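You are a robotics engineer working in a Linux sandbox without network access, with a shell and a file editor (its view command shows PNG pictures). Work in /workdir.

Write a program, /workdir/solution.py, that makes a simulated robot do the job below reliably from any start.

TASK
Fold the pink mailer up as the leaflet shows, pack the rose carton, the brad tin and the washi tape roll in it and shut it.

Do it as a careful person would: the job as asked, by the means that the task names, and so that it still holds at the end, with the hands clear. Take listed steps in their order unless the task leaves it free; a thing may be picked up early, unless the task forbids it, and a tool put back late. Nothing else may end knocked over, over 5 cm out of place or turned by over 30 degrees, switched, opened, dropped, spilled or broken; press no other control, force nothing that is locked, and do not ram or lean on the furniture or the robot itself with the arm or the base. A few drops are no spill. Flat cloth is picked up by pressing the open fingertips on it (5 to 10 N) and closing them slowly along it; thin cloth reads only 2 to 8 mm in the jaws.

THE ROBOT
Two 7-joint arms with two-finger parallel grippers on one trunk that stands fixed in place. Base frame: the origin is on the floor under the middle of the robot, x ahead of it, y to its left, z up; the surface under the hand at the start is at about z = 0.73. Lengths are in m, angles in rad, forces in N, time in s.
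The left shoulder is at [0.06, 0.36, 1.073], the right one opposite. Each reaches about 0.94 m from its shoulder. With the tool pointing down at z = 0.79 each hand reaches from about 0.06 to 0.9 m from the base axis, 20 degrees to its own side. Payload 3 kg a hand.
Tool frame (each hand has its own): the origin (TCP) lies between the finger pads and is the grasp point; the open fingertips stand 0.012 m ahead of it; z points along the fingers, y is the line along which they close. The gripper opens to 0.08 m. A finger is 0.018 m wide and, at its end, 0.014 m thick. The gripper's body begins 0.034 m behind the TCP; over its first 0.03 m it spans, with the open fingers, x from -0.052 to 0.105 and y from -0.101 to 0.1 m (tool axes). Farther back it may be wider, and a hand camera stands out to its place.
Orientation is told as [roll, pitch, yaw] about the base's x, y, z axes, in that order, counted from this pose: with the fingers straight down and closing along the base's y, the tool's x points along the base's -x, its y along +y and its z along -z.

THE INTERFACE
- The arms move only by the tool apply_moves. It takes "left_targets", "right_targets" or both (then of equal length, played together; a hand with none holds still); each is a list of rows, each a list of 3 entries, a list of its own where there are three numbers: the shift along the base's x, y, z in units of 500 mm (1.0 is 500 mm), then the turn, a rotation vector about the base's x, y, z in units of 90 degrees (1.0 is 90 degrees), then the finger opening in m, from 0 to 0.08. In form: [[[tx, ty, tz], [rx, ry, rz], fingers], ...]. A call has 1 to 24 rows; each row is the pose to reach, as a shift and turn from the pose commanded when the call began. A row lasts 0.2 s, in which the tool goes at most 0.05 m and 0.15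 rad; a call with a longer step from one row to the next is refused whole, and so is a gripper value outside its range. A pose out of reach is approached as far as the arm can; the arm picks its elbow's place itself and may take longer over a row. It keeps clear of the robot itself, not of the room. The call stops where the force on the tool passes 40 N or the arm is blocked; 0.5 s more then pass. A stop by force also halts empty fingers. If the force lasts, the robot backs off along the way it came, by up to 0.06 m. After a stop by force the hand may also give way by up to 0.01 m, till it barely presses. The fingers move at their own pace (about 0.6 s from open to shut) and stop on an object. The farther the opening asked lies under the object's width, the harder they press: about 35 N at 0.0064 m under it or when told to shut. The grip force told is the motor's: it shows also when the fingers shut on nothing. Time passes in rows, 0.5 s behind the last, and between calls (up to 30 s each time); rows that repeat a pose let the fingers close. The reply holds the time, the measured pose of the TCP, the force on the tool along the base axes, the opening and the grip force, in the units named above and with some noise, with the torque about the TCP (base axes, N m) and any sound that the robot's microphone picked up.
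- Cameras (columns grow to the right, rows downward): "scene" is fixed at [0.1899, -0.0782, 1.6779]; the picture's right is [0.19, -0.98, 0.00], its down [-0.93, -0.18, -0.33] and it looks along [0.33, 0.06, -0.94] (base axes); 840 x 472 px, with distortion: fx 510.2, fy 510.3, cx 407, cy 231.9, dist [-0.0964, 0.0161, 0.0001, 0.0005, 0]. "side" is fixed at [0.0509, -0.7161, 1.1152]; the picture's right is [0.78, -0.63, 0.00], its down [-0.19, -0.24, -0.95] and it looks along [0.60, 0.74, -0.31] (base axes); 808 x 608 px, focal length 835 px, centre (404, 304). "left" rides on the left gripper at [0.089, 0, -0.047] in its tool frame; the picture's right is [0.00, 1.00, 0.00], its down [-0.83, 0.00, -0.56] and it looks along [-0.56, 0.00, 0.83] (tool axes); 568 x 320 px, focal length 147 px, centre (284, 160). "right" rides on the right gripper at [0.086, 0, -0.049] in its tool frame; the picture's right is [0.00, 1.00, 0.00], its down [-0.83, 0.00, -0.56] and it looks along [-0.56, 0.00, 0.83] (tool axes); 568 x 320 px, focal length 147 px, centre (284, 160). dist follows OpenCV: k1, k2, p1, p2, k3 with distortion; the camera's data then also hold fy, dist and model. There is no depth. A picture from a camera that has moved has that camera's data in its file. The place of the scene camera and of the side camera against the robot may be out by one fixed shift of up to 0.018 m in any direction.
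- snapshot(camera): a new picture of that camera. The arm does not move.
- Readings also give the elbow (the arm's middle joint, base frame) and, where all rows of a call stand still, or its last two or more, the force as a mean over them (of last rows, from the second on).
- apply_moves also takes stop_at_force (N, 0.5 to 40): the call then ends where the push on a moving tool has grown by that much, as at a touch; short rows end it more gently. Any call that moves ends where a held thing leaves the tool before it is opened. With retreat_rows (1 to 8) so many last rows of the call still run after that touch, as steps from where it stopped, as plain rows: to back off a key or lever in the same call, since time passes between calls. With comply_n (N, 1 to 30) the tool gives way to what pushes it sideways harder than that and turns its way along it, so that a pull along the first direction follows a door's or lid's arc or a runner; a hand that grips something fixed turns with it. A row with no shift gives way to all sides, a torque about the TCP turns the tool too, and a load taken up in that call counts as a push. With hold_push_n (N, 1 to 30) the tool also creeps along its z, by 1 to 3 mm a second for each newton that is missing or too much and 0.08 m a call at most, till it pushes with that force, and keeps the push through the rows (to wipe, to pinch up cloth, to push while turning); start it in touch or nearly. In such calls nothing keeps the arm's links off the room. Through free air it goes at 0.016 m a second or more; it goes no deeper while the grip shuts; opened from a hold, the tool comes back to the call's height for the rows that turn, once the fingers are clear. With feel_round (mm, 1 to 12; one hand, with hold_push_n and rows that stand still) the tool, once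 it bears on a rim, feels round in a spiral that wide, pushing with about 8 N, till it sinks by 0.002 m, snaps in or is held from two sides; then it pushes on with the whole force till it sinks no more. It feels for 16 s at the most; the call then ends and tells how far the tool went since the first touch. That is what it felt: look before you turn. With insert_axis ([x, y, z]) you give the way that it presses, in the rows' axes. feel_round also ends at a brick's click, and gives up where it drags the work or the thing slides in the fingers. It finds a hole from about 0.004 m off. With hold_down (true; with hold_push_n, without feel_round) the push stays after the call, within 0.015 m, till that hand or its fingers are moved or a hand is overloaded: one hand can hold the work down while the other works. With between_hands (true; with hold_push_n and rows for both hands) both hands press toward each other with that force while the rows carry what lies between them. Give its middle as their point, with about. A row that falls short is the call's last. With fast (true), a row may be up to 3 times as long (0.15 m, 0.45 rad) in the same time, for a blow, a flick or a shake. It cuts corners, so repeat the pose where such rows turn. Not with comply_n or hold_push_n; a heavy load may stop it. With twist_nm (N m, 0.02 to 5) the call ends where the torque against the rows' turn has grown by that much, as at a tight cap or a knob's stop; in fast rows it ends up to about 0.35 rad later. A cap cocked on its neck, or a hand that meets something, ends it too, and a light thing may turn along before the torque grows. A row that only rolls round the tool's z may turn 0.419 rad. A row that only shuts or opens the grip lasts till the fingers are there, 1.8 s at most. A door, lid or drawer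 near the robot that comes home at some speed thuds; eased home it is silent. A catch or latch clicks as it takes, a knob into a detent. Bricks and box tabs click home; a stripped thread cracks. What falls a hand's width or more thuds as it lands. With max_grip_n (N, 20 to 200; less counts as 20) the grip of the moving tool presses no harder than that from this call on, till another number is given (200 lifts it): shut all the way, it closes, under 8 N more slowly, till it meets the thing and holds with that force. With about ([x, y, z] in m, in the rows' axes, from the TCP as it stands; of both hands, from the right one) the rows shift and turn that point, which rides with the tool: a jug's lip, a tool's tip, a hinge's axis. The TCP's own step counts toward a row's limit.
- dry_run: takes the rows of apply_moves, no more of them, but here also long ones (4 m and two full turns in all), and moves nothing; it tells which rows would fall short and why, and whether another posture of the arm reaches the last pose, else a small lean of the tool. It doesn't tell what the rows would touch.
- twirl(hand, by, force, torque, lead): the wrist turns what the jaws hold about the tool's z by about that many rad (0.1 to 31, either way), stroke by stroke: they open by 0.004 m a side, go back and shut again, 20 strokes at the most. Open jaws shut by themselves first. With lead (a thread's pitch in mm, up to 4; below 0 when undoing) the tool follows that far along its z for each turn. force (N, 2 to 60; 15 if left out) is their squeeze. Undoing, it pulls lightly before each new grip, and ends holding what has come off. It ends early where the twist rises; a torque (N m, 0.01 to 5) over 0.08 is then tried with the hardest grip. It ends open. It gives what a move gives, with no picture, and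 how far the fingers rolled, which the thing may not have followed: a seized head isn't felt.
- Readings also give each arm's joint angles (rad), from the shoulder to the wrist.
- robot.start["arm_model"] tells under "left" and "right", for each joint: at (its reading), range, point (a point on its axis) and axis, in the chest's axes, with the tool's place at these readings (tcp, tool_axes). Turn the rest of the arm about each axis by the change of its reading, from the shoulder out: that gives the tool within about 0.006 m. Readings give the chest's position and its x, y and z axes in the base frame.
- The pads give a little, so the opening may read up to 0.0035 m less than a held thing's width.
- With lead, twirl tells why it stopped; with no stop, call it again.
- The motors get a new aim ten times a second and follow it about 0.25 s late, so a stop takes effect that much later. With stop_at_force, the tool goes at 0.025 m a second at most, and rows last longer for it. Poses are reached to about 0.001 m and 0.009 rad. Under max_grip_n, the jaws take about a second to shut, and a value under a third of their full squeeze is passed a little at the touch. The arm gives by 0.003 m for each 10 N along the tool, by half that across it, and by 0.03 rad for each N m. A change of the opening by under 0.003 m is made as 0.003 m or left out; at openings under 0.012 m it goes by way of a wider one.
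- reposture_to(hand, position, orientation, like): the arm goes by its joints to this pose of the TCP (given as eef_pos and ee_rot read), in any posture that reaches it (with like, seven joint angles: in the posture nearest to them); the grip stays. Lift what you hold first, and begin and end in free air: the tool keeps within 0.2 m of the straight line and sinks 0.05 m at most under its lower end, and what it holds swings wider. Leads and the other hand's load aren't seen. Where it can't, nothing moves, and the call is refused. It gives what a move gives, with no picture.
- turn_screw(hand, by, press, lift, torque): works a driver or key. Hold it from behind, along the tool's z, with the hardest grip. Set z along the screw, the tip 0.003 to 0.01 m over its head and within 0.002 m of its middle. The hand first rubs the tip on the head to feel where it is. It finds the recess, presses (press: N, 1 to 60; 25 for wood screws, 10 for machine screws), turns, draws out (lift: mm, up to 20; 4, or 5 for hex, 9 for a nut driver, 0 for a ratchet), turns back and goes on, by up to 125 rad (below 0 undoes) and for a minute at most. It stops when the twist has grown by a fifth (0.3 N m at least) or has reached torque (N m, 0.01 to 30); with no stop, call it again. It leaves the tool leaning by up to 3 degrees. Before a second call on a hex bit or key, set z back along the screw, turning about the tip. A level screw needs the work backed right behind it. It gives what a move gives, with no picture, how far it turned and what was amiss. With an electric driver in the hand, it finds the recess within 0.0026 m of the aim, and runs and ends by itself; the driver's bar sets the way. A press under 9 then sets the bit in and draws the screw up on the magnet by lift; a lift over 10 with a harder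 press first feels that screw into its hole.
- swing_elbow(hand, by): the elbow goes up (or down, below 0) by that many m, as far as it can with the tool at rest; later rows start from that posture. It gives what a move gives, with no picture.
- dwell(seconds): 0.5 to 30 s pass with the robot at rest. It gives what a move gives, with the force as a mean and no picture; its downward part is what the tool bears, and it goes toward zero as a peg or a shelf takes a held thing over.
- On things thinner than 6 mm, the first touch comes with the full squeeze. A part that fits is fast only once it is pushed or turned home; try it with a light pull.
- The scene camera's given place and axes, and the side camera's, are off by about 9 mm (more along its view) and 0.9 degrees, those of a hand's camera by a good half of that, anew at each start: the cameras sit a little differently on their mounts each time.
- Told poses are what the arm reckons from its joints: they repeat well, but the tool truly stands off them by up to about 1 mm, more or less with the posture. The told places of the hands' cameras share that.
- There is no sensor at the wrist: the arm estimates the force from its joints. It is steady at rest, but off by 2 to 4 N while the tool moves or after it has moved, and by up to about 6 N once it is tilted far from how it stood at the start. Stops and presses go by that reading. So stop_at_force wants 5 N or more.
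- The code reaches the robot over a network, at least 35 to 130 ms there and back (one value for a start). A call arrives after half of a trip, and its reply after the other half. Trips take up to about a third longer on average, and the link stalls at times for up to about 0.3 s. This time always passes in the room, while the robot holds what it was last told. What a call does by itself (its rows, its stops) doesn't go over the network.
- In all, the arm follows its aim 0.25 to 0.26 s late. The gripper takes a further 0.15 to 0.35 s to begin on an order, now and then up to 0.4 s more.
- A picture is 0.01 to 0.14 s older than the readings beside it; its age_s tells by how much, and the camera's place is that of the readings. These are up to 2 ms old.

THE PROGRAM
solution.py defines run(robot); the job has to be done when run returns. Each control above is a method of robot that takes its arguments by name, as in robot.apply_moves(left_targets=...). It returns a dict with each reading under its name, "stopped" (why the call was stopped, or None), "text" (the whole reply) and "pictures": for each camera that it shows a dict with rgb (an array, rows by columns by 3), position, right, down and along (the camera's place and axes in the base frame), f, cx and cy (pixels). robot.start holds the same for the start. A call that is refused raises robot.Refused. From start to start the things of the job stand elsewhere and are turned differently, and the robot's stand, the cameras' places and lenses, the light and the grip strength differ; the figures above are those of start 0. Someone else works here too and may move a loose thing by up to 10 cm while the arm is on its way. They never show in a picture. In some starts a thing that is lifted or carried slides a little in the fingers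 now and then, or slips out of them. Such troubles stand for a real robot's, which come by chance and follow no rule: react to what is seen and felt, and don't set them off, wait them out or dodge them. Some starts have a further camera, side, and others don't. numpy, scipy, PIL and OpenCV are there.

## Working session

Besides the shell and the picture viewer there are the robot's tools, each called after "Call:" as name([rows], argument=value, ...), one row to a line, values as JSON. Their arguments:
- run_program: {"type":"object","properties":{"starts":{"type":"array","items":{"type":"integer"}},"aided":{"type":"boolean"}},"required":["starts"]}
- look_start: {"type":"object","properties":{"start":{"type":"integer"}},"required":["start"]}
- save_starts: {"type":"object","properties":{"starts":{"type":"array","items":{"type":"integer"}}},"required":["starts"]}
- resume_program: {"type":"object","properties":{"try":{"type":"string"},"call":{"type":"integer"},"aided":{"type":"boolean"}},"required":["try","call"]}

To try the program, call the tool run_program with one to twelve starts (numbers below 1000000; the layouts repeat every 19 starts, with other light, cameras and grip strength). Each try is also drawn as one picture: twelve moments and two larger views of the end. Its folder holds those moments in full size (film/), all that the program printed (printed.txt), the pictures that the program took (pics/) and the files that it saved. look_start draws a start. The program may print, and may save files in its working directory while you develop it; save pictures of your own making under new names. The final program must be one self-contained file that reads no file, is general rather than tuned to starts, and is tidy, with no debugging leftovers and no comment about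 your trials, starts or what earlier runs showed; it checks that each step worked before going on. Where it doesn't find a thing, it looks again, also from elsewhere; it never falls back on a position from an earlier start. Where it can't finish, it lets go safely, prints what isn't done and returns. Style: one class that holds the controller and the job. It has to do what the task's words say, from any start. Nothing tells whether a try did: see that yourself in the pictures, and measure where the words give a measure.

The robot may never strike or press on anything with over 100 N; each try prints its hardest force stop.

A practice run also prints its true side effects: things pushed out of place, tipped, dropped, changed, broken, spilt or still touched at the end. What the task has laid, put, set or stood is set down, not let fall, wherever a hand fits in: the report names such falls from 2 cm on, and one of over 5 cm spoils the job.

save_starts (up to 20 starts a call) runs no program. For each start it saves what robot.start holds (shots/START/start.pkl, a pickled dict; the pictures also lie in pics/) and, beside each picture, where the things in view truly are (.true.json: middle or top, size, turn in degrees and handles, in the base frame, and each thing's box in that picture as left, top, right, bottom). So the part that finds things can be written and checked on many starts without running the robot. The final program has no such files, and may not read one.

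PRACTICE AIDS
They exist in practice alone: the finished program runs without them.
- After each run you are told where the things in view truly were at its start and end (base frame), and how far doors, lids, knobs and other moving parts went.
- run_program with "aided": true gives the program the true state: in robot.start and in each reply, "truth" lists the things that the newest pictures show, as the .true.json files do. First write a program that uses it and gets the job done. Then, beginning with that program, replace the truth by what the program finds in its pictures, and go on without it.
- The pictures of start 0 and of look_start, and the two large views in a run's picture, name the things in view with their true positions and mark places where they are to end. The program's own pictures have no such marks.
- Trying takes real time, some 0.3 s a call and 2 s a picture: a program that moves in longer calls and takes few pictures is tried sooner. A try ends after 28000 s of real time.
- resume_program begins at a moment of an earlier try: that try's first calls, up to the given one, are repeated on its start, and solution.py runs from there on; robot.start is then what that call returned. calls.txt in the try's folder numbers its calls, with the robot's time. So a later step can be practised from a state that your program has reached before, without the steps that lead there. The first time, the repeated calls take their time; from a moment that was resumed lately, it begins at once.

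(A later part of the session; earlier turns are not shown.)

Call:
run_program(starts=[184,185,186,187,188,189,190,191,192,193,194,196])

```text
start 184: the program ran to its end; ended at 790 s after 520 calls; force stops 0; side effects: none; picture: runs/085_start184/film.png
truly, at the start (base frame, m): pink mailer middle [0.475, -0.059, 0.731], turned -173.0 degrees; rose carton middle [0.489, 0.405, 0.746], turned -5.0 degrees; pink mailer inside top [0.476, -0.063, 0.733], turned -173.0 degrees; brad tin middle [0.471, 0.317, 0.746], turned -11.0 degrees; washi tape roll middle [0.454, 0.229, 0.746], turned -11.0 degrees; small project board middle [0.471, 0.317, 0.733], turned -11.0 degrees; pink mailer back wall middle [0.484, -0.137, 0.731], turned to -0.0 degrees (shut 90.0, open 0.0); pink mailer front wall middle [0.466, 0.018, 0.731], turned to 0.0 degrees (shut 90.0, open 0.0); pink mailer left outer wall middle [0.584, -0.046, 0.731], turned to -0.0 degrees (shut 90.0, open 0.0); pink mailer right outer wall middle [0.366, -0.072, 0.731], turned to -0.0 degrees (shut 90.0, open 0.0); pink mailer left back ear middle [0.586, -0.123, 0.731], turned to 0.0 degrees (shut 90.0, open 0.0); pink mailer right back ear middle [0.383, -0.147, 0.731], turned to 0.0 degrees (shut 90.0, open 0.0); pink mailer left front ear middle [0.568, 0.029, 0.731], turned to -0.0 degrees (shut 90.0, open 0.0); pink mailer left wall top middle [0.614, -0.043, 0.731], turned to -0.0 degrees (shut 90.0, open 0.0); pink mailer right front ear middle [0.365, 0.005, 0.731], turned to -0.0 degrees (shut 90.0, open 0.0); pink mailer lid middle [0.493, -0.213, 0.731], turned to -0.0 degrees (shut 90.0, open 0.0)
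truly, at the end (base frame, m): pink mailer middle [0.478, -0.058, 0.732], turned -93.0 degrees; rose carton middle [0.499, -0.023, 0.744], turned 0.0 degrees; pink mailer inside top [0.482, -0.058, 0.733], turned -93.0 degrees; brad tin middle [0.499, -0.085, 0.743], turned -16.0 degrees; washi tape roll middle [0.46, -0.064, 0.743], turned -15.0 degrees; pink mailer left wall top middle [0.483, 0.022, 0.784], turned to 94.9 degrees (shut 90.0, open 0.0); pink mailer right wall top middle [0.474, -0.138, 0.785], turned to 90.1 degrees (shut 90.0, open 0.0); pink mailer left outer wall middle [0.483, 0.025, 0.758], turned to 89.5 degrees (shut 90.0, open 0.0); pink mailer left lid wing middle [0.483, 0.013, 0.764], turned to 91.7 degrees (shut 90.0, open 0.0); pink mailer left front ear middle [0.453, 0.023, 0.757], turned to 89.4 degrees (shut 90.0, open 0.0); pink mailer right outer wall middle [0.474, -0.142, 0.758], turned to 89.5 degrees (shut 90.0, open 0.0); pink mailer left inner wall middle [0.482, 0.018, 0.758], turned to 84.3 degrees (shut 90.0, open 0.0); pink mailer right lid wing middle [0.475, -0.126, 0.765], turned to 103.3 degrees (shut 90.0, open 0.0); pink mailer right inner wall middle [0.474, -0.135, 0.759], turned to 89.1 degrees (shut 90.0, open 0.0); pink mailer right front ear middle [0.445, -0.137, 0.757], turned to 89.4 degrees (shut 90.0, open 0.0); pink mailer right back ear middle [0.503, -0.14, 0.756], turned to 89.4 degrees (shut 90.0, open 0.0)
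truly, parts that move: pink mailer back wall turns from 90 (shut) to 0 (open) degrees: -0 at the start, -0 to 149.1 on the way, 90.7 at the end; pink mailer front wall turns from 90 (shut) to 0 (open) degrees: 0 at the start, 0 to 144.6 on the way, 89.7 at the end; pink mailer left outer wall turns from 90 (shut) to 0 (open) degrees: -0 at the start, -0 to 90.5 on the way, 89.5 at the end; pink mailer right outer wall turns from 90 (shut) to 0 (open) degrees: -0 at the start, -0 to 90.8 on the way, 89.5 at the end; pink mailer left back ear turns from 90 (shut) to 0 (open) degrees: 0 at the start, -27.1 to 116.5 on the way, 89.4 at the end; pink mailer right back ear turns from 90 (shut) to 0 (open) degrees: 0 at the start, -11.1 to 114.6 on the way, 89.4 at the end; pink mailer left front ear turns from 90 (shut) to 0 (open) degrees: -0 at the start, -21.1 to 116.4 on the way, 89.4 at the end; pink mailer left wall top turns from 90 (shut) to 0 (open) degrees: -0 at the start, -0 to 99.2 on the way, 94.9 at the end
The mailer is folded, packed and shut.

start 185: the program ran to its end; ended at 834 s after 540 calls; force stops 0; side effects: none; picture: runs/085_start185/film.png
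truly, at the start (base frame, m): pink mailer middle [0.479, -0.14, 0.731], turned -40.0 degrees; rose carton middle [0.452, 0.185, 0.746], turned 156.0 degrees; pink mailer inside top [0.482, -0.137, 0.733], turned -40.0 degrees; brad tin middle [0.497, 0.263, 0.746], turned 150.0 degrees; washi tape roll middle [0.542, 0.341, 0.746], turned 150.0 degrees; pink mailer back wall middle [0.53, -0.08, 0.731], turned to -0.0 degrees (shut 90.0, open 0.0); pink mailer right back ear middle [0.607, -0.147, 0.731], turned to 0.0 degrees (shut 90.0, open 0.0); pink mailer lid middle [0.579, -0.022, 0.731], turned to -0.0 degrees (shut 90.0, open 0.0); pink mailer right outer wall middle [0.563, -0.211, 0.731], turned to -0.0 degrees (shut 90.0, open 0.0); pink mailer left back ear middle [0.451, -0.015, 0.731], turned to 0.0 degrees (shut 90.0, open 0.0); pink mailer front wall middle [0.429, -0.199, 0.731], turned to 0.0 degrees (shut 90.0, open 0.0); pink mailer left outer wall middle [0.395, -0.068, 0.731], turned to -0.0 degrees (shut 90.0, open 0.0); pink mailer right lid wing middle [0.649, -0.08, 0.731], turned to 0.0 degrees (shut 90.0, open 0.0); pink mailer right wall top middle [0.586, -0.23, 0.731], turned to -0.0 degrees (shut 90.0, open 0.0); pink mailer left lid wing middle [0.51, 0.038, 0.731], turned to 0.0 degrees (shut 90.0, open 0.0); pink mailer right front ear middle [0.508, -0.264, 0.731], turned to -0.0 degrees (shut 90.0, open 0.0)
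truly, at the end (base frame, m): pink mailer middle [0.471, -0.107, 0.732], turned -88.0 degrees; rose carton middle [0.49, -0.069, 0.744], turned -177.0 degrees; pink mailer inside top [0.475, -0.106, 0.733], turned -88.0 degrees; brad tin middle [0.497, -0.131, 0.743], turned 150.0 degrees; washi tape roll middle [0.455, -0.114, 0.743], turned 151.0 degrees; pink mailer left wall top middle [0.468, -0.026, 0.784], turned to 94.9 degrees (shut 90.0, open 0.0); pink mailer right wall top middle [0.473, -0.187, 0.785], turned to 89.9 degrees (shut 90.0, open 0.0); pink mailer left outer wall middle [0.468, -0.023, 0.758], turned to 89.5 degrees (shut 90.0, open 0.0); pink mailer left lid wing middle [0.469, -0.035, 0.763], turned to 91.0 degrees (shut 90.0, open 0.0); pink mailer right outer wall middle [0.473, -0.19, 0.758], turned to 89.5 degrees (shut 90.0, open 0.0); pink mailer left inner wall middle [0.468, -0.03, 0.758], turned to 84.3 degrees (shut 90.0, open 0.0); pink mailer left front ear middle [0.438, -0.027, 0.757], turned to 89.4 degrees (shut 90.0, open 0.0); pink mailer left back ear middle [0.497, -0.026, 0.756], turned to 89.4 degrees (shut 90.0, open 0.0); pink mailer right inner wall middle [0.473, -0.183, 0.759], turned to 89.3 degrees (shut 90.0, open 0.0); pink mailer right front ear middle [0.444, -0.188, 0.757], turned to 89.4 degrees (shut 90.0, open 0.0); pink mailer right lid wing middle [0.473, -0.174, 0.764], turned to 103.3 degrees (shut 90.0, open 0.0)
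truly, parts that move: pink mailer back wall turns from 90 (shut) to 0 (open) degrees: -0 at the start, -0.1 to 149.2 on the way, 91.2 at the end; pink mailer right back ear turns from 90 (shut) to 0 (open) degrees: 0 at the start, -11.6 to 113.9 on the way, 89.4 at the end; pink mailer lid turns from 90 (shut) to 0 (open) degrees: -0 at the start, -65.4 to 91.5 on the way, 91.5 at the end; pink mailer right outer wall turns from 90 (shut) to 0 (open) degrees: -0 at the start, -0.1 to 90.5 on the way, 89.5 at the end; pink mailer left back ear turns from 90 (shut) to 0 (open) degrees: 0 at the start, -27.5 to 116.1 on the way, 89.4 at the end; pink mailer front wall turns from 90 (shut) to 0 (open) degrees: 0 at the start, 0 to 145.1 on the way, 89.3 at the end; pink mailer left outer wall turns from 90 (shut) to 0 (open) degrees: -0 at the start, -0 to 90.5 on the way, 89.5 at the end; pink mailer right lid wing turns from 90 (shut) to 0 (open) degrees: 0 at the start, 0 to 172 on the way, 103.3 at the end
The mailer is folded, packed and shut.

start 186: the program ran to its end; ended at 803 s after 524 calls; force stops 0; side effects: none; picture: runs/085_start186/film.png
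truly, at the start (base frame, m): pink mailer middle [0.501, -0.248, 0.731], turned -101.0 degrees; rose carton middle [0.662, 0.045, 0.746], turned -142.0 degrees; pink mailer inside top [0.505, -0.249, 0.733], turned -101.0 degrees; brad tin middle [0.615, 0.121, 0.746], turned -148.0 degrees; washi tape roll middle [0.567, 0.198, 0.746], turned -148.0 degrees; pink mailer right outer wall middle [0.479, -0.356, 0.731], turned to -0.0 degrees (shut 90.0, open 0.0); pink mailer right wall top middle [0.473, -0.385, 0.731], turned to -0.0 degrees (shut 90.0, open 0.0); pink mailer right front ear middle [0.406, -0.333, 0.731], turned to -0.0 degrees (shut 90.0, open 0.0); pink mailer right back ear middle [0.556, -0.363, 0.731], turned to 0.0 degrees (shut 90.0, open 0.0); pink mailer right inner wall middle [0.468, -0.414, 0.731], turned to -0.0 degrees (shut 90.0, open 0.0); pink mailer front wall middle [0.425, -0.233, 0.731], turned to 0.0 degrees (shut 90.0, open 0.0); pink mailer back wall middle [0.578, -0.263, 0.731], turned to -0.0 degrees (shut 90.0, open 0.0); small project board middle [0.615, 0.121, 0.733], turned -148.0 degrees; pink mailer right lid wing middle [0.635, -0.368, 0.731], turned to 0.0 degrees (shut 90.0, open 0.0); pink mailer lid middle [0.652, -0.278, 0.731], turned to -0.0 degrees (shut 90.0, open 0.0); pink mailer left outer wall middle [0.523, -0.14, 0.731], turned to -0.0 degrees (shut 90.0, open 0.0)
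truly, at the end (base frame, m): pink mailer middle [0.468, -0.253, 0.732], turned -93.0 degrees; rose carton middle [0.491, -0.215, 0.744], turned -2.0 degrees; pink mailer inside top [0.472, -0.253, 0.733], turned -93.0 degrees; brad tin middle [0.491, -0.277, 0.743], turned -153.0 degrees; washi tape roll middle [0.451, -0.257, 0.743], turned -151.0 degrees; pink mailer right wall top middle [0.464, -0.333, 0.785], turned to 90.5 degrees (shut 90.0, open 0.0); pink mailer left wall top middle [0.472, -0.173, 0.784], turned to 94.9 degrees (shut 90.0, open 0.0); pink mailer right outer wall middle [0.463, -0.336, 0.758], turned to 89.5 degrees (shut 90.0, open 0.0); pink mailer left outer wall middle [0.472, -0.169, 0.758], turned to 89.5 degrees (shut 90.0, open 0.0); pink mailer left lid wing middle [0.472, -0.182, 0.764], turned to 92.2 degrees (shut 90.0, open 0.0); pink mailer right inner wall middle [0.464, -0.329, 0.759], turned to 88.7 degrees (shut 90.0, open 0.0); pink mailer right lid wing middle [0.465, -0.32, 0.764], turned to 103.3 degrees (shut 90.0, open 0.0); pink mailer left front ear middle [0.442, -0.171, 0.757], turned to 89.4 degrees (shut 90.0, open 0.0); pink mailer left inner wall middle [0.471, -0.176, 0.758], turned to 84.3 degrees (shut 90.0, open 0.0); pink mailer right front ear middle [0.434, -0.331, 0.757], turned to 89.4 degrees (shut 90.0, open 0.0); pink mailer right back ear middle [0.493, -0.334, 0.756], turned to 89.4 degrees (shut 90.0, open 0.0)
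truly, parts that move: pink mailer right outer wall turns from 90 (shut) to 0 (open) degrees: -0 at the start, -0 to 90.8 on the way, 89.5 at the end; pink mailer right wall top turns from 90 (shut) to 0 (open) degrees: -0 at the start, -0 to 98.8 on the way, 90.5 at the end; pink mailer right front ear turns from 90 (shut) to 0 (open) degrees: -0 at the start, -19.8 to 118.3 on the way, 89.4 at the end; pink mailer right back ear turns from 90 (shut) to 0 (open) degrees: 0 at the start, -12.8 to 115.4 on the way, 89.4 at the end; pink mailer right inner wall turns from 90 (shut) to 0 (open) degrees: -0 at the start, -0 to 108.9 on the way, 88.7 at the end; pink mailer front wall turns from 90 (shut) to 0 (open) degrees: 0 at the start, 0 to 144.2 on the way, 89.6 at the end; pink mailer back wall turns from 90 (shut) to 0 (open) degrees: -0 at the start, -0 to 150 on the way, 90.6 at the end; pink mailer right lid wing turns from 90 (shut) to 0 (open) degrees: 0 at the start, -0.7 to 172 on the way, 103.3 at the end
The mailer is folded, packed and shut.

start 187: the program ran to its end; ended at 863 s after 594 calls; force stops 1, the hardest at 40 N; side effects: none; picture: runs/085_start187/film.png
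truly, at the start (base frame, m): pink mailer middle [0.371, -0.011, 0.731], turned -91.0 degrees; rose carton middle [0.585, 0.293, 0.746], turned -90.0 degrees; pink mailer inside top [0.375, -0.012, 0.733], turned -91.0 degrees; brad tin middle [0.495, 0.302, 0.746], turned -96.0 degrees; washi tape roll middle [0.406, 0.311, 0.746], turned -96.0 degrees; pink mailer lid middle [0.525, -0.014, 0.731], turned to -0.0 degrees (shut 90.0, open 0.0); pink mailer right lid wing middle [0.525, -0.105, 0.731], turned to 0.0 degrees (shut 90.0, open 0.0); pink mailer tuck flap middle [0.598, -0.015, 0.731], turned to -0.0 degrees (shut 90.0, open 0.0); pink mailer back wall middle [0.449, -0.013, 0.731], turned to -0.0 degrees (shut 90.0, open 0.0); pink mailer right back ear middle [0.446, -0.115, 0.731], turned to 0.0 degrees (shut 90.0, open 0.0); pink mailer left lid wing middle [0.528, 0.077, 0.731], turned to 0.0 degrees (shut 90.0, open 0.0); pink mailer left back ear middle [0.449, 0.089, 0.731], turned to 0.0 degrees (shut 90.0, open 0.0); pink mailer right outer wall middle [0.369, -0.121, 0.731], turned to -0.0 degrees (shut 90.0, open 0.0); mailer leaflet middle [0.797, 0.062, 0.863], turned -85.0 degrees; small project board middle [0.495, 0.302, 0.733], turned -96.0 degrees; pink mailer right wall top middle [0.369, -0.151, 0.731], turned to -0.0 degrees (shut 90.0, open 0.0)
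truly, at the end (base frame, m): pink mailer middle [0.469, -0.056, 0.732], turned -91.0 degrees; rose carton middle [0.489, -0.019, 0.744], turned -1.0 degrees; pink mailer inside top [0.473, -0.056, 0.733], turned -91.0 degrees; brad tin middle [0.493, -0.081, 0.743], turned -97.0 degrees; washi tape roll middle [0.453, -0.061, 0.743], turned -99.0 degrees; pink mailer left wall top middle [0.47, 0.024, 0.784], turned to 94.9 degrees (shut 90.0, open 0.0); pink mailer right wall top middle [0.467, -0.136, 0.785], turned to 89.7 degrees (shut 90.0, open 0.0); pink mailer left outer wall middle [0.47, 0.028, 0.758], turned to 89.5 degrees (shut 90.0, open 0.0); pink mailer left lid wing middle [0.471, 0.016, 0.763], turned to 91.1 degrees (shut 90.0, open 0.0); pink mailer right outer wall middle [0.467, -0.14, 0.758], turned to 89.5 degrees (shut 90.0, open 0.0); pink mailer left inner wall middle [0.47, 0.02, 0.758], turned to 84.3 degrees (shut 90.0, open 0.0); pink mailer left front ear middle [0.441, 0.025, 0.757], turned to 89.4 degrees (shut 90.0, open 0.0); pink mailer right inner wall middle [0.467, -0.132, 0.759], turned to 89.5 degrees (shut 90.0, open 0.0); pink mailer right lid wing middle [0.468, -0.124, 0.764], turned to 103.2 degrees (shut 90.0, open 0.0); pink mailer right front ear middle [0.438, -0.136, 0.757], turned to 89.4 degrees (shut 90.0, open 0.0); pink mailer left back ear middle [0.499, 0.024, 0.756], turned to 89.4 degrees (shut 90.0, open 0.0)
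truly, parts that move: pink mailer lid turns from 90 (shut) to 0 (open) degrees: -0 at the start, -65.1 to 91.5 on the way, 91.5 at the end; pink mailer right lid wing turns from 90 (shut) to 0 (open) degrees: 0 at the start, -0.2 to 172 on the way, 103.2 at the end; pink mailer tuck flap turns from 90 (shut) to 0 (open) degrees: -0 at the start, -0 to 110 on the way, 88 at the end; pink mailer back wall turns from 90 (shut) to 0 (open) degrees: -0 at the start, -0 to 149.3 on the way, 91.2 at the end; pink mailer right back ear turns from 90 (shut) to 0 (open) degrees: 0 at the start, -11.5 to 113.4 on the way, 89.4 at the end; pink mailer left lid wing turns from 90 (shut) to 0 (open) degrees: 0 at the start, -2.3 to 172 on the way, 91.1 at the end; pink mailer left back ear turns from 90 (shut) to 0 (open) degrees: 0 at the start, -27.6 to 114.5 on the way, 89.4 at the end; pink mailer right outer wall turns from 90 (shut) to 0 (open) degrees: -0 at the start, -0.1 to 90.7 on the way, 89.5 at the end
While trying to turn the blank: stopped in row 18 (right hand): the force on the tool passed its limit at 40 N (the readings are from after the stop); the commanded pose is now the measured one
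While trying to pack the brad tin: the jaws did not close on the brad tin
The mailer is folded, packed and shut.

start 188: the program ran to its end; ended at 821 s after 538 calls; force stops 0; side effects: none; picture: runs/085_start188/film.png
truly, at the start (base frame, m): pink mailer middle [0.426, -0.082, 0.731], turned -173.0 degrees; rose carton middle [0.472, 0.169, 0.746], turned 177.0 degrees; pink mailer inside top [0.427, -0.086, 0.733], turned -173.0 degrees; brad tin middle [0.486, 0.258, 0.746], turned 171.0 degrees; washi tape roll middle [0.501, 0.347, 0.746], turned 171.0 degrees; pink mailer left inner wall middle [0.594, -0.061, 0.731], turned to -0.0 degrees (shut 90.0, open 0.0); pink mailer left back ear middle [0.537, -0.145, 0.731], turned to 0.0 degrees (shut 90.0, open 0.0); pink mailer left wall top middle [0.565, -0.065, 0.731], turned to -0.0 degrees (shut 90.0, open 0.0); pink mailer left lid wing middle [0.535, -0.225, 0.731], turned to 0.0 degrees (shut 90.0, open 0.0); pink mailer left outer wall middle [0.535, -0.068, 0.731], turned to -0.0 degrees (shut 90.0, open 0.0); pink mailer left front ear middle [0.518, 0.007, 0.731], turned to -0.0 degrees (shut 90.0, open 0.0); small project board middle [0.486, 0.258, 0.733], turned 171.0 degrees; pink mailer back wall middle [0.436, -0.159, 0.731], turned to -0.0 degrees (shut 90.0, open 0.0); pink mailer lid middle [0.445, -0.235, 0.731], turned to -0.0 degrees (shut 90.0, open 0.0); pink mailer tuck flap middle [0.454, -0.307, 0.731], turned to -0.0 degrees (shut 90.0, open 0.0); mailer leaflet middle [0.849, 0.123, 0.863], turned -85.0 degrees
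truly, at the end (base frame, m): pink mailer middle [0.474, -0.102, 0.731], turned -91.0 degrees; rose carton middle [0.492, -0.065, 0.743], turned 180.0 degrees; pink mailer inside top [0.478, -0.102, 0.733], turned -91.0 degrees; brad tin middle [0.497, -0.125, 0.743], turned 161.0 degrees; washi tape roll middle [0.456, -0.105, 0.743], turned 162.0 degrees; pink mailer left wall top middle [0.475, -0.022, 0.784], turned to 94.8 degrees (shut 90.0, open 0.0); pink mailer right wall top middle [0.472, -0.182, 0.785], turned to 89.7 degrees (shut 90.0, open 0.0); pink mailer left outer wall middle [0.475, -0.019, 0.758], turned to 89.5 degrees (shut 90.0, open 0.0); pink mailer right outer wall middle [0.472, -0.186, 0.758], turned to 89.5 degrees (shut 90.0, open 0.0); pink mailer left lid wing middle [0.476, -0.032, 0.763], turned to 94.0 degrees (shut 90.0, open 0.0); pink mailer left front ear middle [0.446, -0.022, 0.757], turned to 89.4 degrees (shut 90.0, open 0.0); pink mailer left inner wall middle [0.475, -0.026, 0.758], turned to 84.4 degrees (shut 90.0, open 0.0); pink mailer right inner wall middle [0.472, -0.179, 0.759], turned to 89.5 degrees (shut 90.0, open 0.0); pink mailer right lid wing middle [0.473, -0.17, 0.764], turned to 103.3 degrees (shut 90.0, open 0.0); pink mailer right front ear middle [0.443, -0.182, 0.757], turned to 89.4 degrees (shut 90.0, open 0.0); pink mailer right back ear middle [0.501, -0.183, 0.756], turned to 89.4 degrees (shut 90.0, open 0.0)
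truly, parts that move: pink mailer left inner wall turns from 90 (shut) to 0 (open) degrees: -0 at the start, -0 to 103.5 on the way, 84.4 at the end; pink mailer left back ear turns from 90 (shut) to 0 (open) degrees: 0 at the start, -25.3 to 112.6 on the way, 89.4 at the end; pink mailer left wall top turns from 90 (shut) to 0 (open) degrees: -0 at the start, -0 to 99 on the way, 94.8 at the end; pink mailer left lid wing turns from 90 (shut) to 0 (open) degrees: 0 at the start, -1.4 to 172 on the way, 94 at the end; pink mailer left outer wall turns from 90 (shut) to 0 (open) degrees: -0 at the start, -0 to 90.5 on the way, 89.5 at the end; pink mailer left front ear turns from 90 (shut) to 0 (open) degrees: -0 at the start, -23.4 to 113.2 on the way, 89.4 at the end; pink mailer back wall turns from 90 (shut) to 0 (open) degrees: -0 at the start, -0 to 148.5 on the way, 90.8 at the end; pink mailer lid turns from 90 (shut) to 0 (open) degrees: -0 at the start, -64 to 91.5 on the way, 91.5 at the end
The mailer is folded, packed and shut.

start 189: the program ran to its end; ended at 818 s after 545 calls; force stops 0; side effects: none; picture: runs/085_start189/film.png
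truly, at the start (base frame, m): pink mailer middle [0.526, -0.192, 0.731], turned -74.0 degrees; rose carton middle [0.469, 0.194, 0.746], turned 71.0 degrees; pink mailer inside top [0.53, -0.191, 0.733], turned -74.0 degrees; brad tin middle [0.551, 0.156, 0.746], turned 65.0 degrees; washi tape roll middle [0.632, 0.118, 0.746], turned 65.0 degrees; pink mailer back wall middle [0.601, -0.17, 0.731], turned to -0.0 degrees (shut 90.0, open 0.0); pink mailer front wall middle [0.451, -0.213, 0.731], turned to 0.0 degrees (shut 90.0, open 0.0); pink mailer right outer wall middle [0.556, -0.298, 0.731], turned to -0.0 degrees (shut 90.0, open 0.0); pink mailer left outer wall middle [0.495, -0.086, 0.731], turned to -0.0 degrees (shut 90.0, open 0.0); pink mailer right back ear middle [0.628, -0.269, 0.731], turned to 0.0 degrees (shut 90.0, open 0.0); pink mailer left back ear middle [0.571, -0.072, 0.731], turned to 0.0 degrees (shut 90.0, open 0.0); pink mailer right front ear middle [0.481, -0.311, 0.731], turned to -0.0 degrees (shut 90.0, open 0.0); pink mailer left front ear middle [0.424, -0.115, 0.731], turned to -0.0 degrees (shut 90.0, open 0.0); pink mailer right wall top middle [0.565, -0.326, 0.731], turned to -0.0 degrees (shut 90.0, open 0.0); pink mailer left wall top middle [0.487, -0.057, 0.731], turned to -0.0 degrees (shut 90.0, open 0.0); pink mailer lid middle [0.674, -0.149, 0.731], turned to -0.0 degrees (shut 90.0, open 0.0)
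truly, at the end (base frame, m): pink mailer middle [0.469, -0.179, 0.732], turned -88.0 degrees; rose carton middle [0.488, -0.139, 0.744], turned -179.0 degrees; pink mailer inside top [0.473, -0.178, 0.733], turned -88.0 degrees; brad tin middle [0.495, -0.201, 0.743], turned 63.0 degrees; washi tape roll middle [0.454, -0.183, 0.743], turned 61.0 degrees; pink mailer left wall top middle [0.467, -0.098, 0.784], turned to 94.9 degrees (shut 90.0, open 0.0); pink mailer right wall top middle [0.472, -0.259, 0.785], turned to 90.3 degrees (shut 90.0, open 0.0); pink mailer left outer wall middle [0.467, -0.095, 0.758], turned to 89.5 degrees (shut 90.0, open 0.0); pink mailer right outer wall middle [0.472, -0.262, 0.758], turned to 89.5 degrees (shut 90.0, open 0.0); pink mailer left lid wing middle [0.468, -0.108, 0.763], turned to 94.2 degrees (shut 90.0, open 0.0); pink mailer left inner wall middle [0.467, -0.102, 0.758], turned to 84.3 degrees (shut 90.0, open 0.0); pink mailer left front ear middle [0.438, -0.099, 0.757], turned to 89.4 degrees (shut 90.0, open 0.0); pink mailer right inner wall middle [0.472, -0.255, 0.759], turned to 88.9 degrees (shut 90.0, open 0.0); pink mailer right front ear middle [0.442, -0.26, 0.757], turned to 89.4 degrees (shut 90.0, open 0.0); pink mailer right lid wing middle [0.472, -0.246, 0.764], turned to 103.3 degrees (shut 90.0, open 0.0); pink mailer left back ear middle [0.496, -0.098, 0.756], turned to 89.4 degrees (shut 90.0, open 0.0)
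truly, parts that move: pink mailer back wall turns from 90 (shut) to 0 (open) degrees: -0 at the start, -0 to 149.4 on the way, 91.1 at the end; pink mailer front wall turns from 90 (shut) to 0 (open) degrees: 0 at the start, 0 to 145.4 on the way, 89.3 at the end; pink mailer right outer wall turns from 90 (shut) to 0 (open) degrees: -0 at the start, -0 to 90.6 on the way, 89.5 at the end; pink mailer left outer wall turns from 90 (shut) to 0 (open) degrees: -0 at the start, -0 to 90.5 on the way, 89.5 at the end; pink mailer right back ear turns from 90 (shut) to 0 (open) degrees: 0 at the start, -12.1 to 114.5 on the way, 89.4 at the end; pink mailer left back ear turns from 90 (shut) to 0 (open) degrees: 0 at the start, -27.9 to 115.1 on the way, 89.4 at the end; pink mailer right front ear turns from 90 (shut) to 0 (open) degrees: -0 at the start, -23.1 to 114.1 on the way, 89.4 at the end; pink mailer left front ear turns from 90 (shut) to 0 (open) degrees: -0 at the start, -23.1 to 112.1 on the way, 89.4 at the end
The mailer is folded, packed and shut.

start 190: the program ran to its end; ended at 789 s after 533 calls; force stops 0; side effects: none; picture: runs/085_start190/film.png
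truly, at the start (base frame, m): pink mailer middle [0.452, -0.186, 0.731], turned -123.0 degrees; rose carton middle [0.551, 0.249, 0.746], turned 22.0 degrees; pink mailer inside top [0.455, -0.188, 0.733], turned -123.0 degrees; brad tin middle [0.576, 0.162, 0.746], turned 16.0 degrees; washi tape roll middle [0.6, 0.075, 0.746], turned 16.0 degrees; pink mailer lid middle [0.582, -0.269, 0.731], turned to -0.0 degrees (shut 90.0, open 0.0); pink mailer right lid wing middle [0.533, -0.346, 0.731], turned to 0.0 degrees (shut 90.0, open 0.0); pink mailer back wall middle [0.518, -0.228, 0.731], turned to -0.0 degrees (shut 90.0, open 0.0); pink mailer tuck flap middle [0.643, -0.308, 0.731], turned to -0.0 degrees (shut 90.0, open 0.0); pink mailer right back ear middle [0.461, -0.313, 0.731], turned to 0.0 degrees (shut 90.0, open 0.0); small project board middle [0.576, 0.162, 0.733], turned 16.0 degrees; pink mailer left lid wing middle [0.631, -0.193, 0.731], turned to 0.0 degrees (shut 90.0, open 0.0); pink mailer left back ear middle [0.571, -0.141, 0.731], turned to 0.0 degrees (shut 90.0, open 0.0); pink mailer right outer wall middle [0.392, -0.278, 0.731], turned to -0.0 degrees (shut 90.0, open 0.0); pink mailer right wall top middle [0.376, -0.303, 0.731], turned to -0.0 degrees (shut 90.0, open 0.0); pink mailer right inner wall middle [0.361, -0.328, 0.731], turned to -0.0 degrees (shut 90.0, open 0.0)
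truly, at the end (base frame, m): pink mailer middle [0.471, -0.214, 0.732], turned -90.0 degrees; rose carton middle [0.493, -0.175, 0.744], turned 0.0 degrees; pink mailer inside top [0.475, -0.214, 0.733], turned -90.0 degrees; brad tin middle [0.495, -0.237, 0.743], turned 10.0 degrees; washi tape roll middle [0.456, -0.217, 0.743], turned 13.0 degrees; pink mailer right wall top middle [0.471, -0.295, 0.785], turned to 89.9 degrees (shut 90.0, open 0.0); pink mailer left wall top middle [0.471, -0.134, 0.784], turned to 94.9 degrees (shut 90.0, open 0.0); pink mailer left outer wall middle [0.471, -0.131, 0.758], turned to 89.5 degrees (shut 90.0, open 0.0); pink mailer right outer wall middle [0.471, -0.298, 0.758], turned to 89.5 degrees (shut 90.0, open 0.0); pink mailer left lid wing middle [0.472, -0.143, 0.763], turned to 92.5 degrees (shut 90.0, open 0.0); pink mailer right inner wall middle [0.471, -0.291, 0.759], turned to 89.3 degrees (shut 90.0, open 0.0); pink mailer left inner wall middle [0.471, -0.138, 0.758], turned to 84.3 degrees (shut 90.0, open 0.0); pink mailer right lid wing middle [0.472, -0.282, 0.764], turned to 103.3 degrees (shut 90.0, open 0.0); pink mailer left front ear middle [0.442, -0.134, 0.757], turned to 89.4 degrees (shut 90.0, open 0.0); pink mailer right front ear middle [0.442, -0.295, 0.757], turned to 89.4 degrees (shut 90.0, open 0.0); pink mailer left back ear middle [0.5, -0.134, 0.756], turned to 89.4 degrees (shut 90.0, open 0.0)
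truly, parts that move: pink mailer lid turns from 90 (shut) to 0 (open) degrees: -0 at the start, -65.8 to 91.5 on the way, 91.5 at the end; pink mailer right lid wing turns from 90 (shut) to 0 (open) degrees: 0 at the start, -0.2 to 172 on the way, 103.3 at the end; pink mailer back wall turns from 90 (shut) to 0 (open) degrees: -0 at the start, -0 to 150.2 on the way, 91.2 at the end; pink mailer tuck flap turns from 90 (shut) to 0 (open) degrees: -0 at the start, -0 to 113.6 on the way, 88 at the end; pink mailer right back ear turns from 90 (shut) to 0 (open) degrees: 0 at the start, -13.8 to 116.4 on the way, 89.4 at the end; pink mailer left lid wing turns from 90 (shut) to 0 (open) degrees: 0 at the start, -3 to 172 on the way, 92.5 at the end; pink mailer left back ear turns from 90 (shut) to 0 (open) degrees: 0 at the start, -29.6 to 112.2 on the way, 89.4 at the end; pink mailer right outer wall turns from 90 (shut) to 0 (open) degrees: -0 at the start, -0 to 90.6 on the way, 89.5 at the end
The mailer is folded, packed and shut.

start 191: the program ran to its end; ended at 846 s after 546 calls; force stops 0; side effects: none; picture: runs/085_start191/film.png
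truly, at the start (base frame, m): pink mailer middle [0.561, -0.199, 0.731], turned -61.0 degrees; rose carton middle [0.611, 0.267, 0.746], turned 56.0 degrees; pink mailer inside top [0.564, -0.197, 0.733], turned -61.0 degrees; brad tin middle [0.68, 0.209, 0.746], turned 50.0 degrees; washi tape roll middle [0.748, 0.15, 0.746], turned 50.0 degrees; small project board middle [0.68, 0.209, 0.733], turned 50.0 degrees; pink mailer right outer wall middle [0.614, -0.295, 0.731], turned to -0.0 degrees (shut 90.0, open 0.0); pink mailer right wall top middle [0.628, -0.321, 0.731], turned to -0.0 degrees (shut 90.0, open 0.0); pink mailer right back ear middle [0.677, -0.252, 0.731], turned to 0.0 degrees (shut 90.0, open 0.0); pink mailer right inner wall middle [0.642, -0.347, 0.731], turned to -0.0 degrees (shut 90.0, open 0.0); pink mailer right front ear middle [0.543, -0.325, 0.731], turned to -0.0 degrees (shut 90.0, open 0.0); pink mailer back wall middle [0.629, -0.161, 0.731], turned to -0.0 degrees (shut 90.0, open 0.0); pink mailer front wall middle [0.493, -0.236, 0.731], turned to 0.0 degrees (shut 90.0, open 0.0); pink mailer right lid wing middle [0.741, -0.204, 0.731], turned to 0.0 degrees (shut 90.0, open 0.0); pink mailer left inner wall middle [0.48, -0.05, 0.731], turned to -0.0 degrees (shut 90.0, open 0.0); pink mailer lid middle [0.696, -0.124, 0.731], turned to -0.0 degrees (shut 90.0, open 0.0)
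truly, at the end (base frame, m): pink mailer middle [0.501, -0.103, 0.732], turned -91.0 degrees; rose carton middle [0.518, -0.066, 0.743], turned -180.0 degrees; pink mailer inside top [0.505, -0.103, 0.733], turned -91.0 degrees; brad tin middle [0.525, -0.128, 0.743], turned 48.0 degrees; washi tape roll middle [0.485, -0.108, 0.743], turned 49.0 degrees; pink mailer left wall top middle [0.501, -0.022, 0.784], turned to 94.9 degrees (shut 90.0, open 0.0); pink mailer right wall top middle [0.5, -0.183, 0.785], turned to 90.2 degrees (shut 90.0, open 0.0); pink mailer left outer wall middle [0.501, -0.019, 0.758], turned to 89.5 degrees (shut 90.0, open 0.0); pink mailer right outer wall middle [0.5, -0.186, 0.758], turned to 89.5 degrees (shut 90.0, open 0.0); pink mailer left lid wing middle [0.502, -0.032, 0.763], turned to 94.5 degrees (shut 90.0, open 0.0); pink mailer left inner wall middle [0.501, -0.026, 0.758], turned to 84.4 degrees (shut 90.0, open 0.0); pink mailer left front ear middle [0.472, -0.022, 0.757], turned to 89.4 degrees (shut 90.0, open 0.0); pink mailer right inner wall middle [0.5, -0.179, 0.759], turned to 89.1 degrees (shut 90.0, open 0.0); pink mailer right lid wing middle [0.501, -0.17, 0.764], turned to 103.3 degrees (shut 90.0, open 0.0); pink mailer right front ear middle [0.47, -0.182, 0.757], turned to 89.4 degrees (shut 90.0, open 0.0); pink mailer left back ear middle [0.53, -0.023, 0.756], turned to 89.4 degrees (shut 90.0, open 0.0)
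truly, parts that move: pink mailer right outer wall turns from 90 (shut) to 0 (open) degrees: -0 at the start, -0.2 to 90.6 on the way, 89.5 at the end; pink mailer right wall top turns from 90 (shut) to 0 (open) degrees: -0 at the start, -0 to 98.4 on the way, 90.2 at the end; pink mailer right back ear turns from 90 (shut) to 0 (open) degrees: 0 at the start, -12.3 to 115.6 on the way, 89.4 at the end; pink mailer right inner wall turns from 90 (shut) to 0 (open) degrees: -0 at the start, -0 to 107.6 on the way, 89.1 at the end; pink mailer right front ear turns from 90 (shut) to 0 (open) degrees: -0 at the start, -21.9 to 114.4 on the way, 89.4 at the end; pink mailer back wall turns from 90 (shut) to 0 (open) degrees: -0 at the start, -0 to 149.6 on the way, 91.2 at the end; pink mailer front wall turns from 90 (shut) to 0 (open) degrees: 0 at the start, 0 to 145 on the way, 89.3 at the end; pink mailer right lid wing turns from 90 (shut) to 0 (open) degrees: 0 at the start, 0 to 172 on the way, 103.3 at the end
The mailer is folded, packed and shut.

start 192: the program ran to its end; ended at 809 s after 541 calls; force stops 0; side effects: none; picture: runs/085_start192/film.png
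truly, at the start (base frame, m): pink mailer middle [0.393, -0.012, 0.731], turned -97.0 degrees; rose carton middle [0.567, 0.254, 0.746], turned -95.0 degrees; pink mailer inside top [0.397, -0.012, 0.733], turned -97.0 degrees; brad tin middle [0.479, 0.271, 0.746], turned -101.0 degrees; washi tape roll middle [0.39, 0.288, 0.746], turned -101.0 degrees; pink mailer right lid wing middle [0.535, -0.121, 0.731], turned to 0.0 degrees (shut 90.0, open 0.0); pink mailer tuck flap middle [0.618, -0.04, 0.731], turned to -0.0 degrees (shut 90.0, open 0.0); pink mailer lid middle [0.546, -0.031, 0.731], turned to -0.0 degrees (shut 90.0, open 0.0); pink mailer right back ear middle [0.456, -0.123, 0.731], turned to 0.0 degrees (shut 90.0, open 0.0); pink mailer back wall middle [0.47, -0.021, 0.731], turned to -0.0 degrees (shut 90.0, open 0.0); mailer leaflet middle [0.778, 0.091, 0.863], turned -95.0 degrees; pink mailer left lid wing middle [0.558, 0.059, 0.731], turned to 0.0 degrees (shut 90.0, open 0.0); pink mailer right outer wall middle [0.379, -0.121, 0.731], turned to -0.0 degrees (shut 90.0, open 0.0); small project board middle [0.479, 0.271, 0.733], turned -101.0 degrees; pink mailer left back ear middle [0.481, 0.08, 0.731], turned to 0.0 degrees (shut 90.0, open 0.0); pink mailer right wall top middle [0.375, -0.15, 0.731], turned to -0.0 degrees (shut 90.0, open 0.0)
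truly, at the end (base frame, m): pink mailer middle [0.468, -0.06, 0.732], turned -91.0 degrees; rose carton middle [0.488, -0.023, 0.743], turned 0.0 degrees; pink mailer inside top [0.472, -0.06, 0.733], turned -91.0 degrees; brad tin middle [0.492, -0.085, 0.743], turned -104.0 degrees; washi tape roll middle [0.453, -0.065, 0.743], turned -103.0 degrees; pink mailer left wall top middle [0.469, 0.02, 0.784], turned to 94.8 degrees (shut 90.0, open 0.0); pink mailer right wall top middle [0.467, -0.14, 0.784], turned to 90.6 degrees (shut 90.0, open 0.0); pink mailer left outer wall middle [0.469, 0.023, 0.758], turned to 89.5 degrees (shut 90.0, open 0.0); pink mailer left lid wing middle [0.469, 0.011, 0.763], turned to 92.9 degrees (shut 90.0, open 0.0); pink mailer right outer wall middle [0.467, -0.144, 0.758], turned to 89.5 degrees (shut 90.0, open 0.0); pink mailer left inner wall middle [0.469, 0.016, 0.758], turned to 84.4 degrees (shut 90.0, open 0.0); pink mailer left front ear middle [0.439, 0.02, 0.757], turned to 89.4 degrees (shut 90.0, open 0.0); pink mailer right inner wall middle [0.467, -0.137, 0.759], turned to 88.6 degrees (shut 90.0, open 0.0); pink mailer right lid wing middle [0.468, -0.128, 0.764], turned to 103.3 degrees (shut 90.0, open 0.0); pink mailer left back ear middle [0.497, 0.02, 0.756], turned to 89.4 degrees (shut 90.0, open 0.0); pink mailer right front ear middle [0.437, -0.14, 0.757], turned to 89.4 degrees (shut 90.0, open 0.0)
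truly, parts that move: pink mailer right lid wing turns from 90 (shut) to 0 (open) degrees: 0 at the start, -0.3 to 172 on the way, 103.3 at the end; pink mailer tuck flap turns from 90 (shut) to 0 (open) degrees: -0 at the start, -0 to 113.8 on the way, 88 at the end; pink mailer lid turns from 90 (shut) to 0 (open) degrees: -0 at the start, -65.9 to 91.5 on the way, 91.5 at the end; pink mailer right back ear turns from 90 (shut) to 0 (open) degrees: 0 at the start, -12.6 to 116.9 on the way, 89.4 at the end; pink mailer back wall turns from 90 (shut) to 0 (open) degrees: -0 at the start, -0.1 to 150 on the way, 91.2 at the end; pink mailer left lid wing turns from 90 (shut) to 0 (open) degrees: 0 at the start, -2.4 to 172 on the way, 92.9 at the end; pink mailer right outer wall turns from 90 (shut) to 0 (open) degrees: -0 at the start, -0 to 90.7 on the way, 89.5 at the end; pink mailer left back ear turns from 90 (shut) to 0 (open) degrees: 0 at the start, -29 to 114.2 on the way, 89.4 at the end
The mailer is folded, packed and shut.

start 193: the program ran to its end; ended at 857 s after 544 calls; force stops 0; side effects: none; picture: runs/085_start193/film.png
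truly, at the start (base frame, m): pink mailer middle [0.376, -0.172, 0.731], turned -69.0 degrees; rose carton middle [0.463, 0.205, 0.746], turned 60.0 degrees; pink mailer inside top [0.379, -0.171, 0.733], turned -69.0 degrees; brad tin middle [0.536, 0.151, 0.746], turned 54.0 degrees; washi tape roll middle [0.608, 0.098, 0.746], turned 54.0 degrees; pink mailer right lid wing middle [0.553, -0.202, 0.731], turned to 0.0 degrees (shut 90.0, open 0.0); pink mailer right back ear middle [0.484, -0.241, 0.731], turned to 0.0 degrees (shut 90.0, open 0.0); small project board middle [0.536, 0.151, 0.733], turned 54.0 degrees; pink mailer lid middle [0.52, -0.117, 0.731], turned to -0.0 degrees (shut 90.0, open 0.0); pink mailer right outer wall middle [0.415, -0.275, 0.731], turned to -0.0 degrees (shut 90.0, open 0.0); pink mailer back wall middle [0.449, -0.145, 0.731], turned to -0.0 degrees (shut 90.0, open 0.0); pink mailer right wall top middle [0.426, -0.303, 0.731], turned to -0.0 degrees (shut 90.0, open 0.0); pink mailer right inner wall middle [0.436, -0.33, 0.731], turned to -0.0 degrees (shut 90.0, open 0.0); pink mailer tuck flap middle [0.588, -0.092, 0.731], turned to -0.0 degrees (shut 90.0, open 0.0); pink mailer right front ear middle [0.341, -0.295, 0.731], turned to -0.0 degrees (shut 90.0, open 0.0); pink mailer left lid wing middle [0.488, -0.032, 0.731], turned to 0.0 degrees (shut 90.0, open 0.0)
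truly, at the end (base frame, m): pink mailer middle [0.467, -0.202, 0.731], turned -91.0 degrees; rose carton middle [0.488, -0.165, 0.743], turned 179.0 degrees; pink mailer inside top [0.471, -0.202, 0.733], turned -91.0 degrees; brad tin middle [0.49, -0.227, 0.743], turned 50.0 degrees; washi tape roll middle [0.451, -0.206, 0.743], turned 51.0 degrees; pink mailer left wall top middle [0.469, -0.122, 0.784], turned to 94.8 degrees (shut 90.0, open 0.0); pink mailer right wall top middle [0.466, -0.282, 0.785], turned to 90.4 degrees (shut 90.0, open 0.0); pink mailer left outer wall middle [0.469, -0.118, 0.758], turned to 89.5 degrees (shut 90.0, open 0.0); pink mailer left lid wing middle [0.47, -0.131, 0.763], turned to 92.6 degrees (shut 90.0, open 0.0); pink mailer left inner wall middle [0.469, -0.126, 0.758], turned to 84.4 degrees (shut 90.0, open 0.0); pink mailer right outer wall middle [0.466, -0.285, 0.758], turned to 89.5 degrees (shut 90.0, open 0.0); pink mailer left front ear middle [0.44, -0.121, 0.757], turned to 89.4 degrees (shut 90.0, open 0.0); pink mailer left back ear middle [0.498, -0.122, 0.756], turned to 89.4 degrees (shut 90.0, open 0.0); pink mailer right inner wall middle [0.466, -0.278, 0.759], turned to 88.8 degrees (shut 90.0, open 0.0); pink mailer right lid wing middle [0.467, -0.27, 0.764], turned to 103.3 degrees (shut 90.0, open 0.0); pink mailer right front ear middle [0.436, -0.281, 0.757], turned to 89.4 degrees (shut 90.0, open 0.0)
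truly, parts that move: pink mailer right lid wing turns from 90 (shut) to 0 (open) degrees: 0 at the start, 0 to 172 on the way, 103.3 at the end; pink mailer right back ear turns from 90 (shut) to 0 (open) degrees: 0 at the start, -11.1 to 114.5 on the way, 89.4 at the end; pink mailer lid turns from 90 (shut) to 0 (open) degrees: -0 at the start, -64.9 to 91.5 on the way, 91.5 at the end; pink mailer right outer wall turns from 90 (shut) to 0 (open) degrees: -0 at the start, -0.1 to 90.6 on the way, 89.5 at the end; pink mailer back wall turns from 90 (shut) to 0 (open) degrees: -0 at the start, -0 to 148.8 on the way, 91.2 at the end; pink mailer right wall top turns from 90 (shut) to 0 (open) degrees: -0 at the start, -0 to 98.2 on the way, 90.4 at the end; pink mailer right inner wall turns from 90 (shut) to 0 (open) degrees: -0 at the start, -0 to 100.3 on the way, 88.8 at the end; pink mailer tuck flap turns from 90 (shut) to 0 (open) degrees: -0 at the start, -0 to 108.9 on the way, 88 at the end
The mailer is folded, packed and shut.

start 194: the program ran to its end; ended at 807 s after 525 calls; force stops 0; side effects: none; picture: runs/085_start194/film.png
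truly, at the start (base frame, m): pink mailer middle [0.571, -0.229, 0.731], turned 133.0 degrees; rose carton middle [0.667, 0.041, 0.746], turned 173.0 degrees; pink mailer inside top [0.568, -0.231, 0.733], turned 133.0 degrees; brad tin middle [0.687, 0.129, 0.746], turned 167.0 degrees; washi tape roll middle [0.706, 0.217, 0.746], turned 167.0 degrees; pink mailer back wall middle [0.514, -0.282, 0.731], turned to -0.0 degrees (shut 90.0, open 0.0); pink mailer lid middle [0.459, -0.335, 0.731], turned to -0.0 degrees (shut 90.0, open 0.0); pink mailer left back ear middle [0.586, -0.356, 0.731], turned to 0.0 degrees (shut 90.0, open 0.0); pink mailer left lid wing middle [0.521, -0.401, 0.731], turned to 0.0 degrees (shut 90.0, open 0.0); pink mailer right back ear middle [0.445, -0.207, 0.731], turned to 0.0 degrees (shut 90.0, open 0.0); pink mailer right lid wing middle [0.396, -0.269, 0.731], turned to 0.0 degrees (shut 90.0, open 0.0); pink mailer left outer wall middle [0.647, -0.309, 0.731], turned to -0.0 degrees (shut 90.0, open 0.0); pink mailer tuck flap middle [0.406, -0.384, 0.731], turned to -0.0 degrees (shut 90.0, open 0.0); pink mailer right outer wall middle [0.496, -0.149, 0.731], turned to -0.0 degrees (shut 90.0, open 0.0); pink mailer left wall top middle [0.667, -0.33, 0.731], turned to -0.0 degrees (shut 90.0, open 0.0); pink mailer front wall middle [0.628, -0.175, 0.731], turned to 0.0 degrees (shut 90.0, open 0.0)
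truly, at the end (base frame, m): pink mailer middle [0.482, -0.22, 0.732], turned -89.0 degrees; rose carton middle [0.5, -0.18, 0.744], turned -180.0 degrees; pink mailer inside top [0.486, -0.22, 0.733], turned -89.0 degrees; brad tin middle [0.505, -0.243, 0.743], turned 166.0 degrees; washi tape roll middle [0.465, -0.225, 0.743], turned 166.0 degrees; pink mailer left wall top middle [0.481, -0.139, 0.784], turned to 94.9 degrees (shut 90.0, open 0.0); pink mailer right wall top middle [0.483, -0.3, 0.785], turned to 90.5 degrees (shut 90.0, open 0.0); pink mailer left outer wall middle [0.481, -0.136, 0.758], turned to 89.5 degrees (shut 90.0, open 0.0); pink mailer right outer wall middle [0.483, -0.303, 0.758], turned to 89.5 degrees (shut 90.0, open 0.0); pink mailer left lid wing middle [0.482, -0.149, 0.763], turned to 93.5 degrees (shut 90.0, open 0.0); pink mailer left inner wall middle [0.481, -0.143, 0.758], turned to 84.3 degrees (shut 90.0, open 0.0); pink mailer right inner wall middle [0.483, -0.296, 0.759], turned to 88.7 degrees (shut 90.0, open 0.0); pink mailer left front ear middle [0.452, -0.14, 0.757], turned to 89.4 degrees (shut 90.0, open 0.0); pink mailer right lid wing middle [0.483, -0.287, 0.764], turned to 103.3 degrees (shut 90.0, open 0.0); pink mailer right front ear middle [0.453, -0.3, 0.757], turned to 89.4 degrees (shut 90.0, open 0.0); pink mailer left back ear middle [0.51, -0.139, 0.756], turned to 89.4 degrees (shut 90.0, open 0.0)
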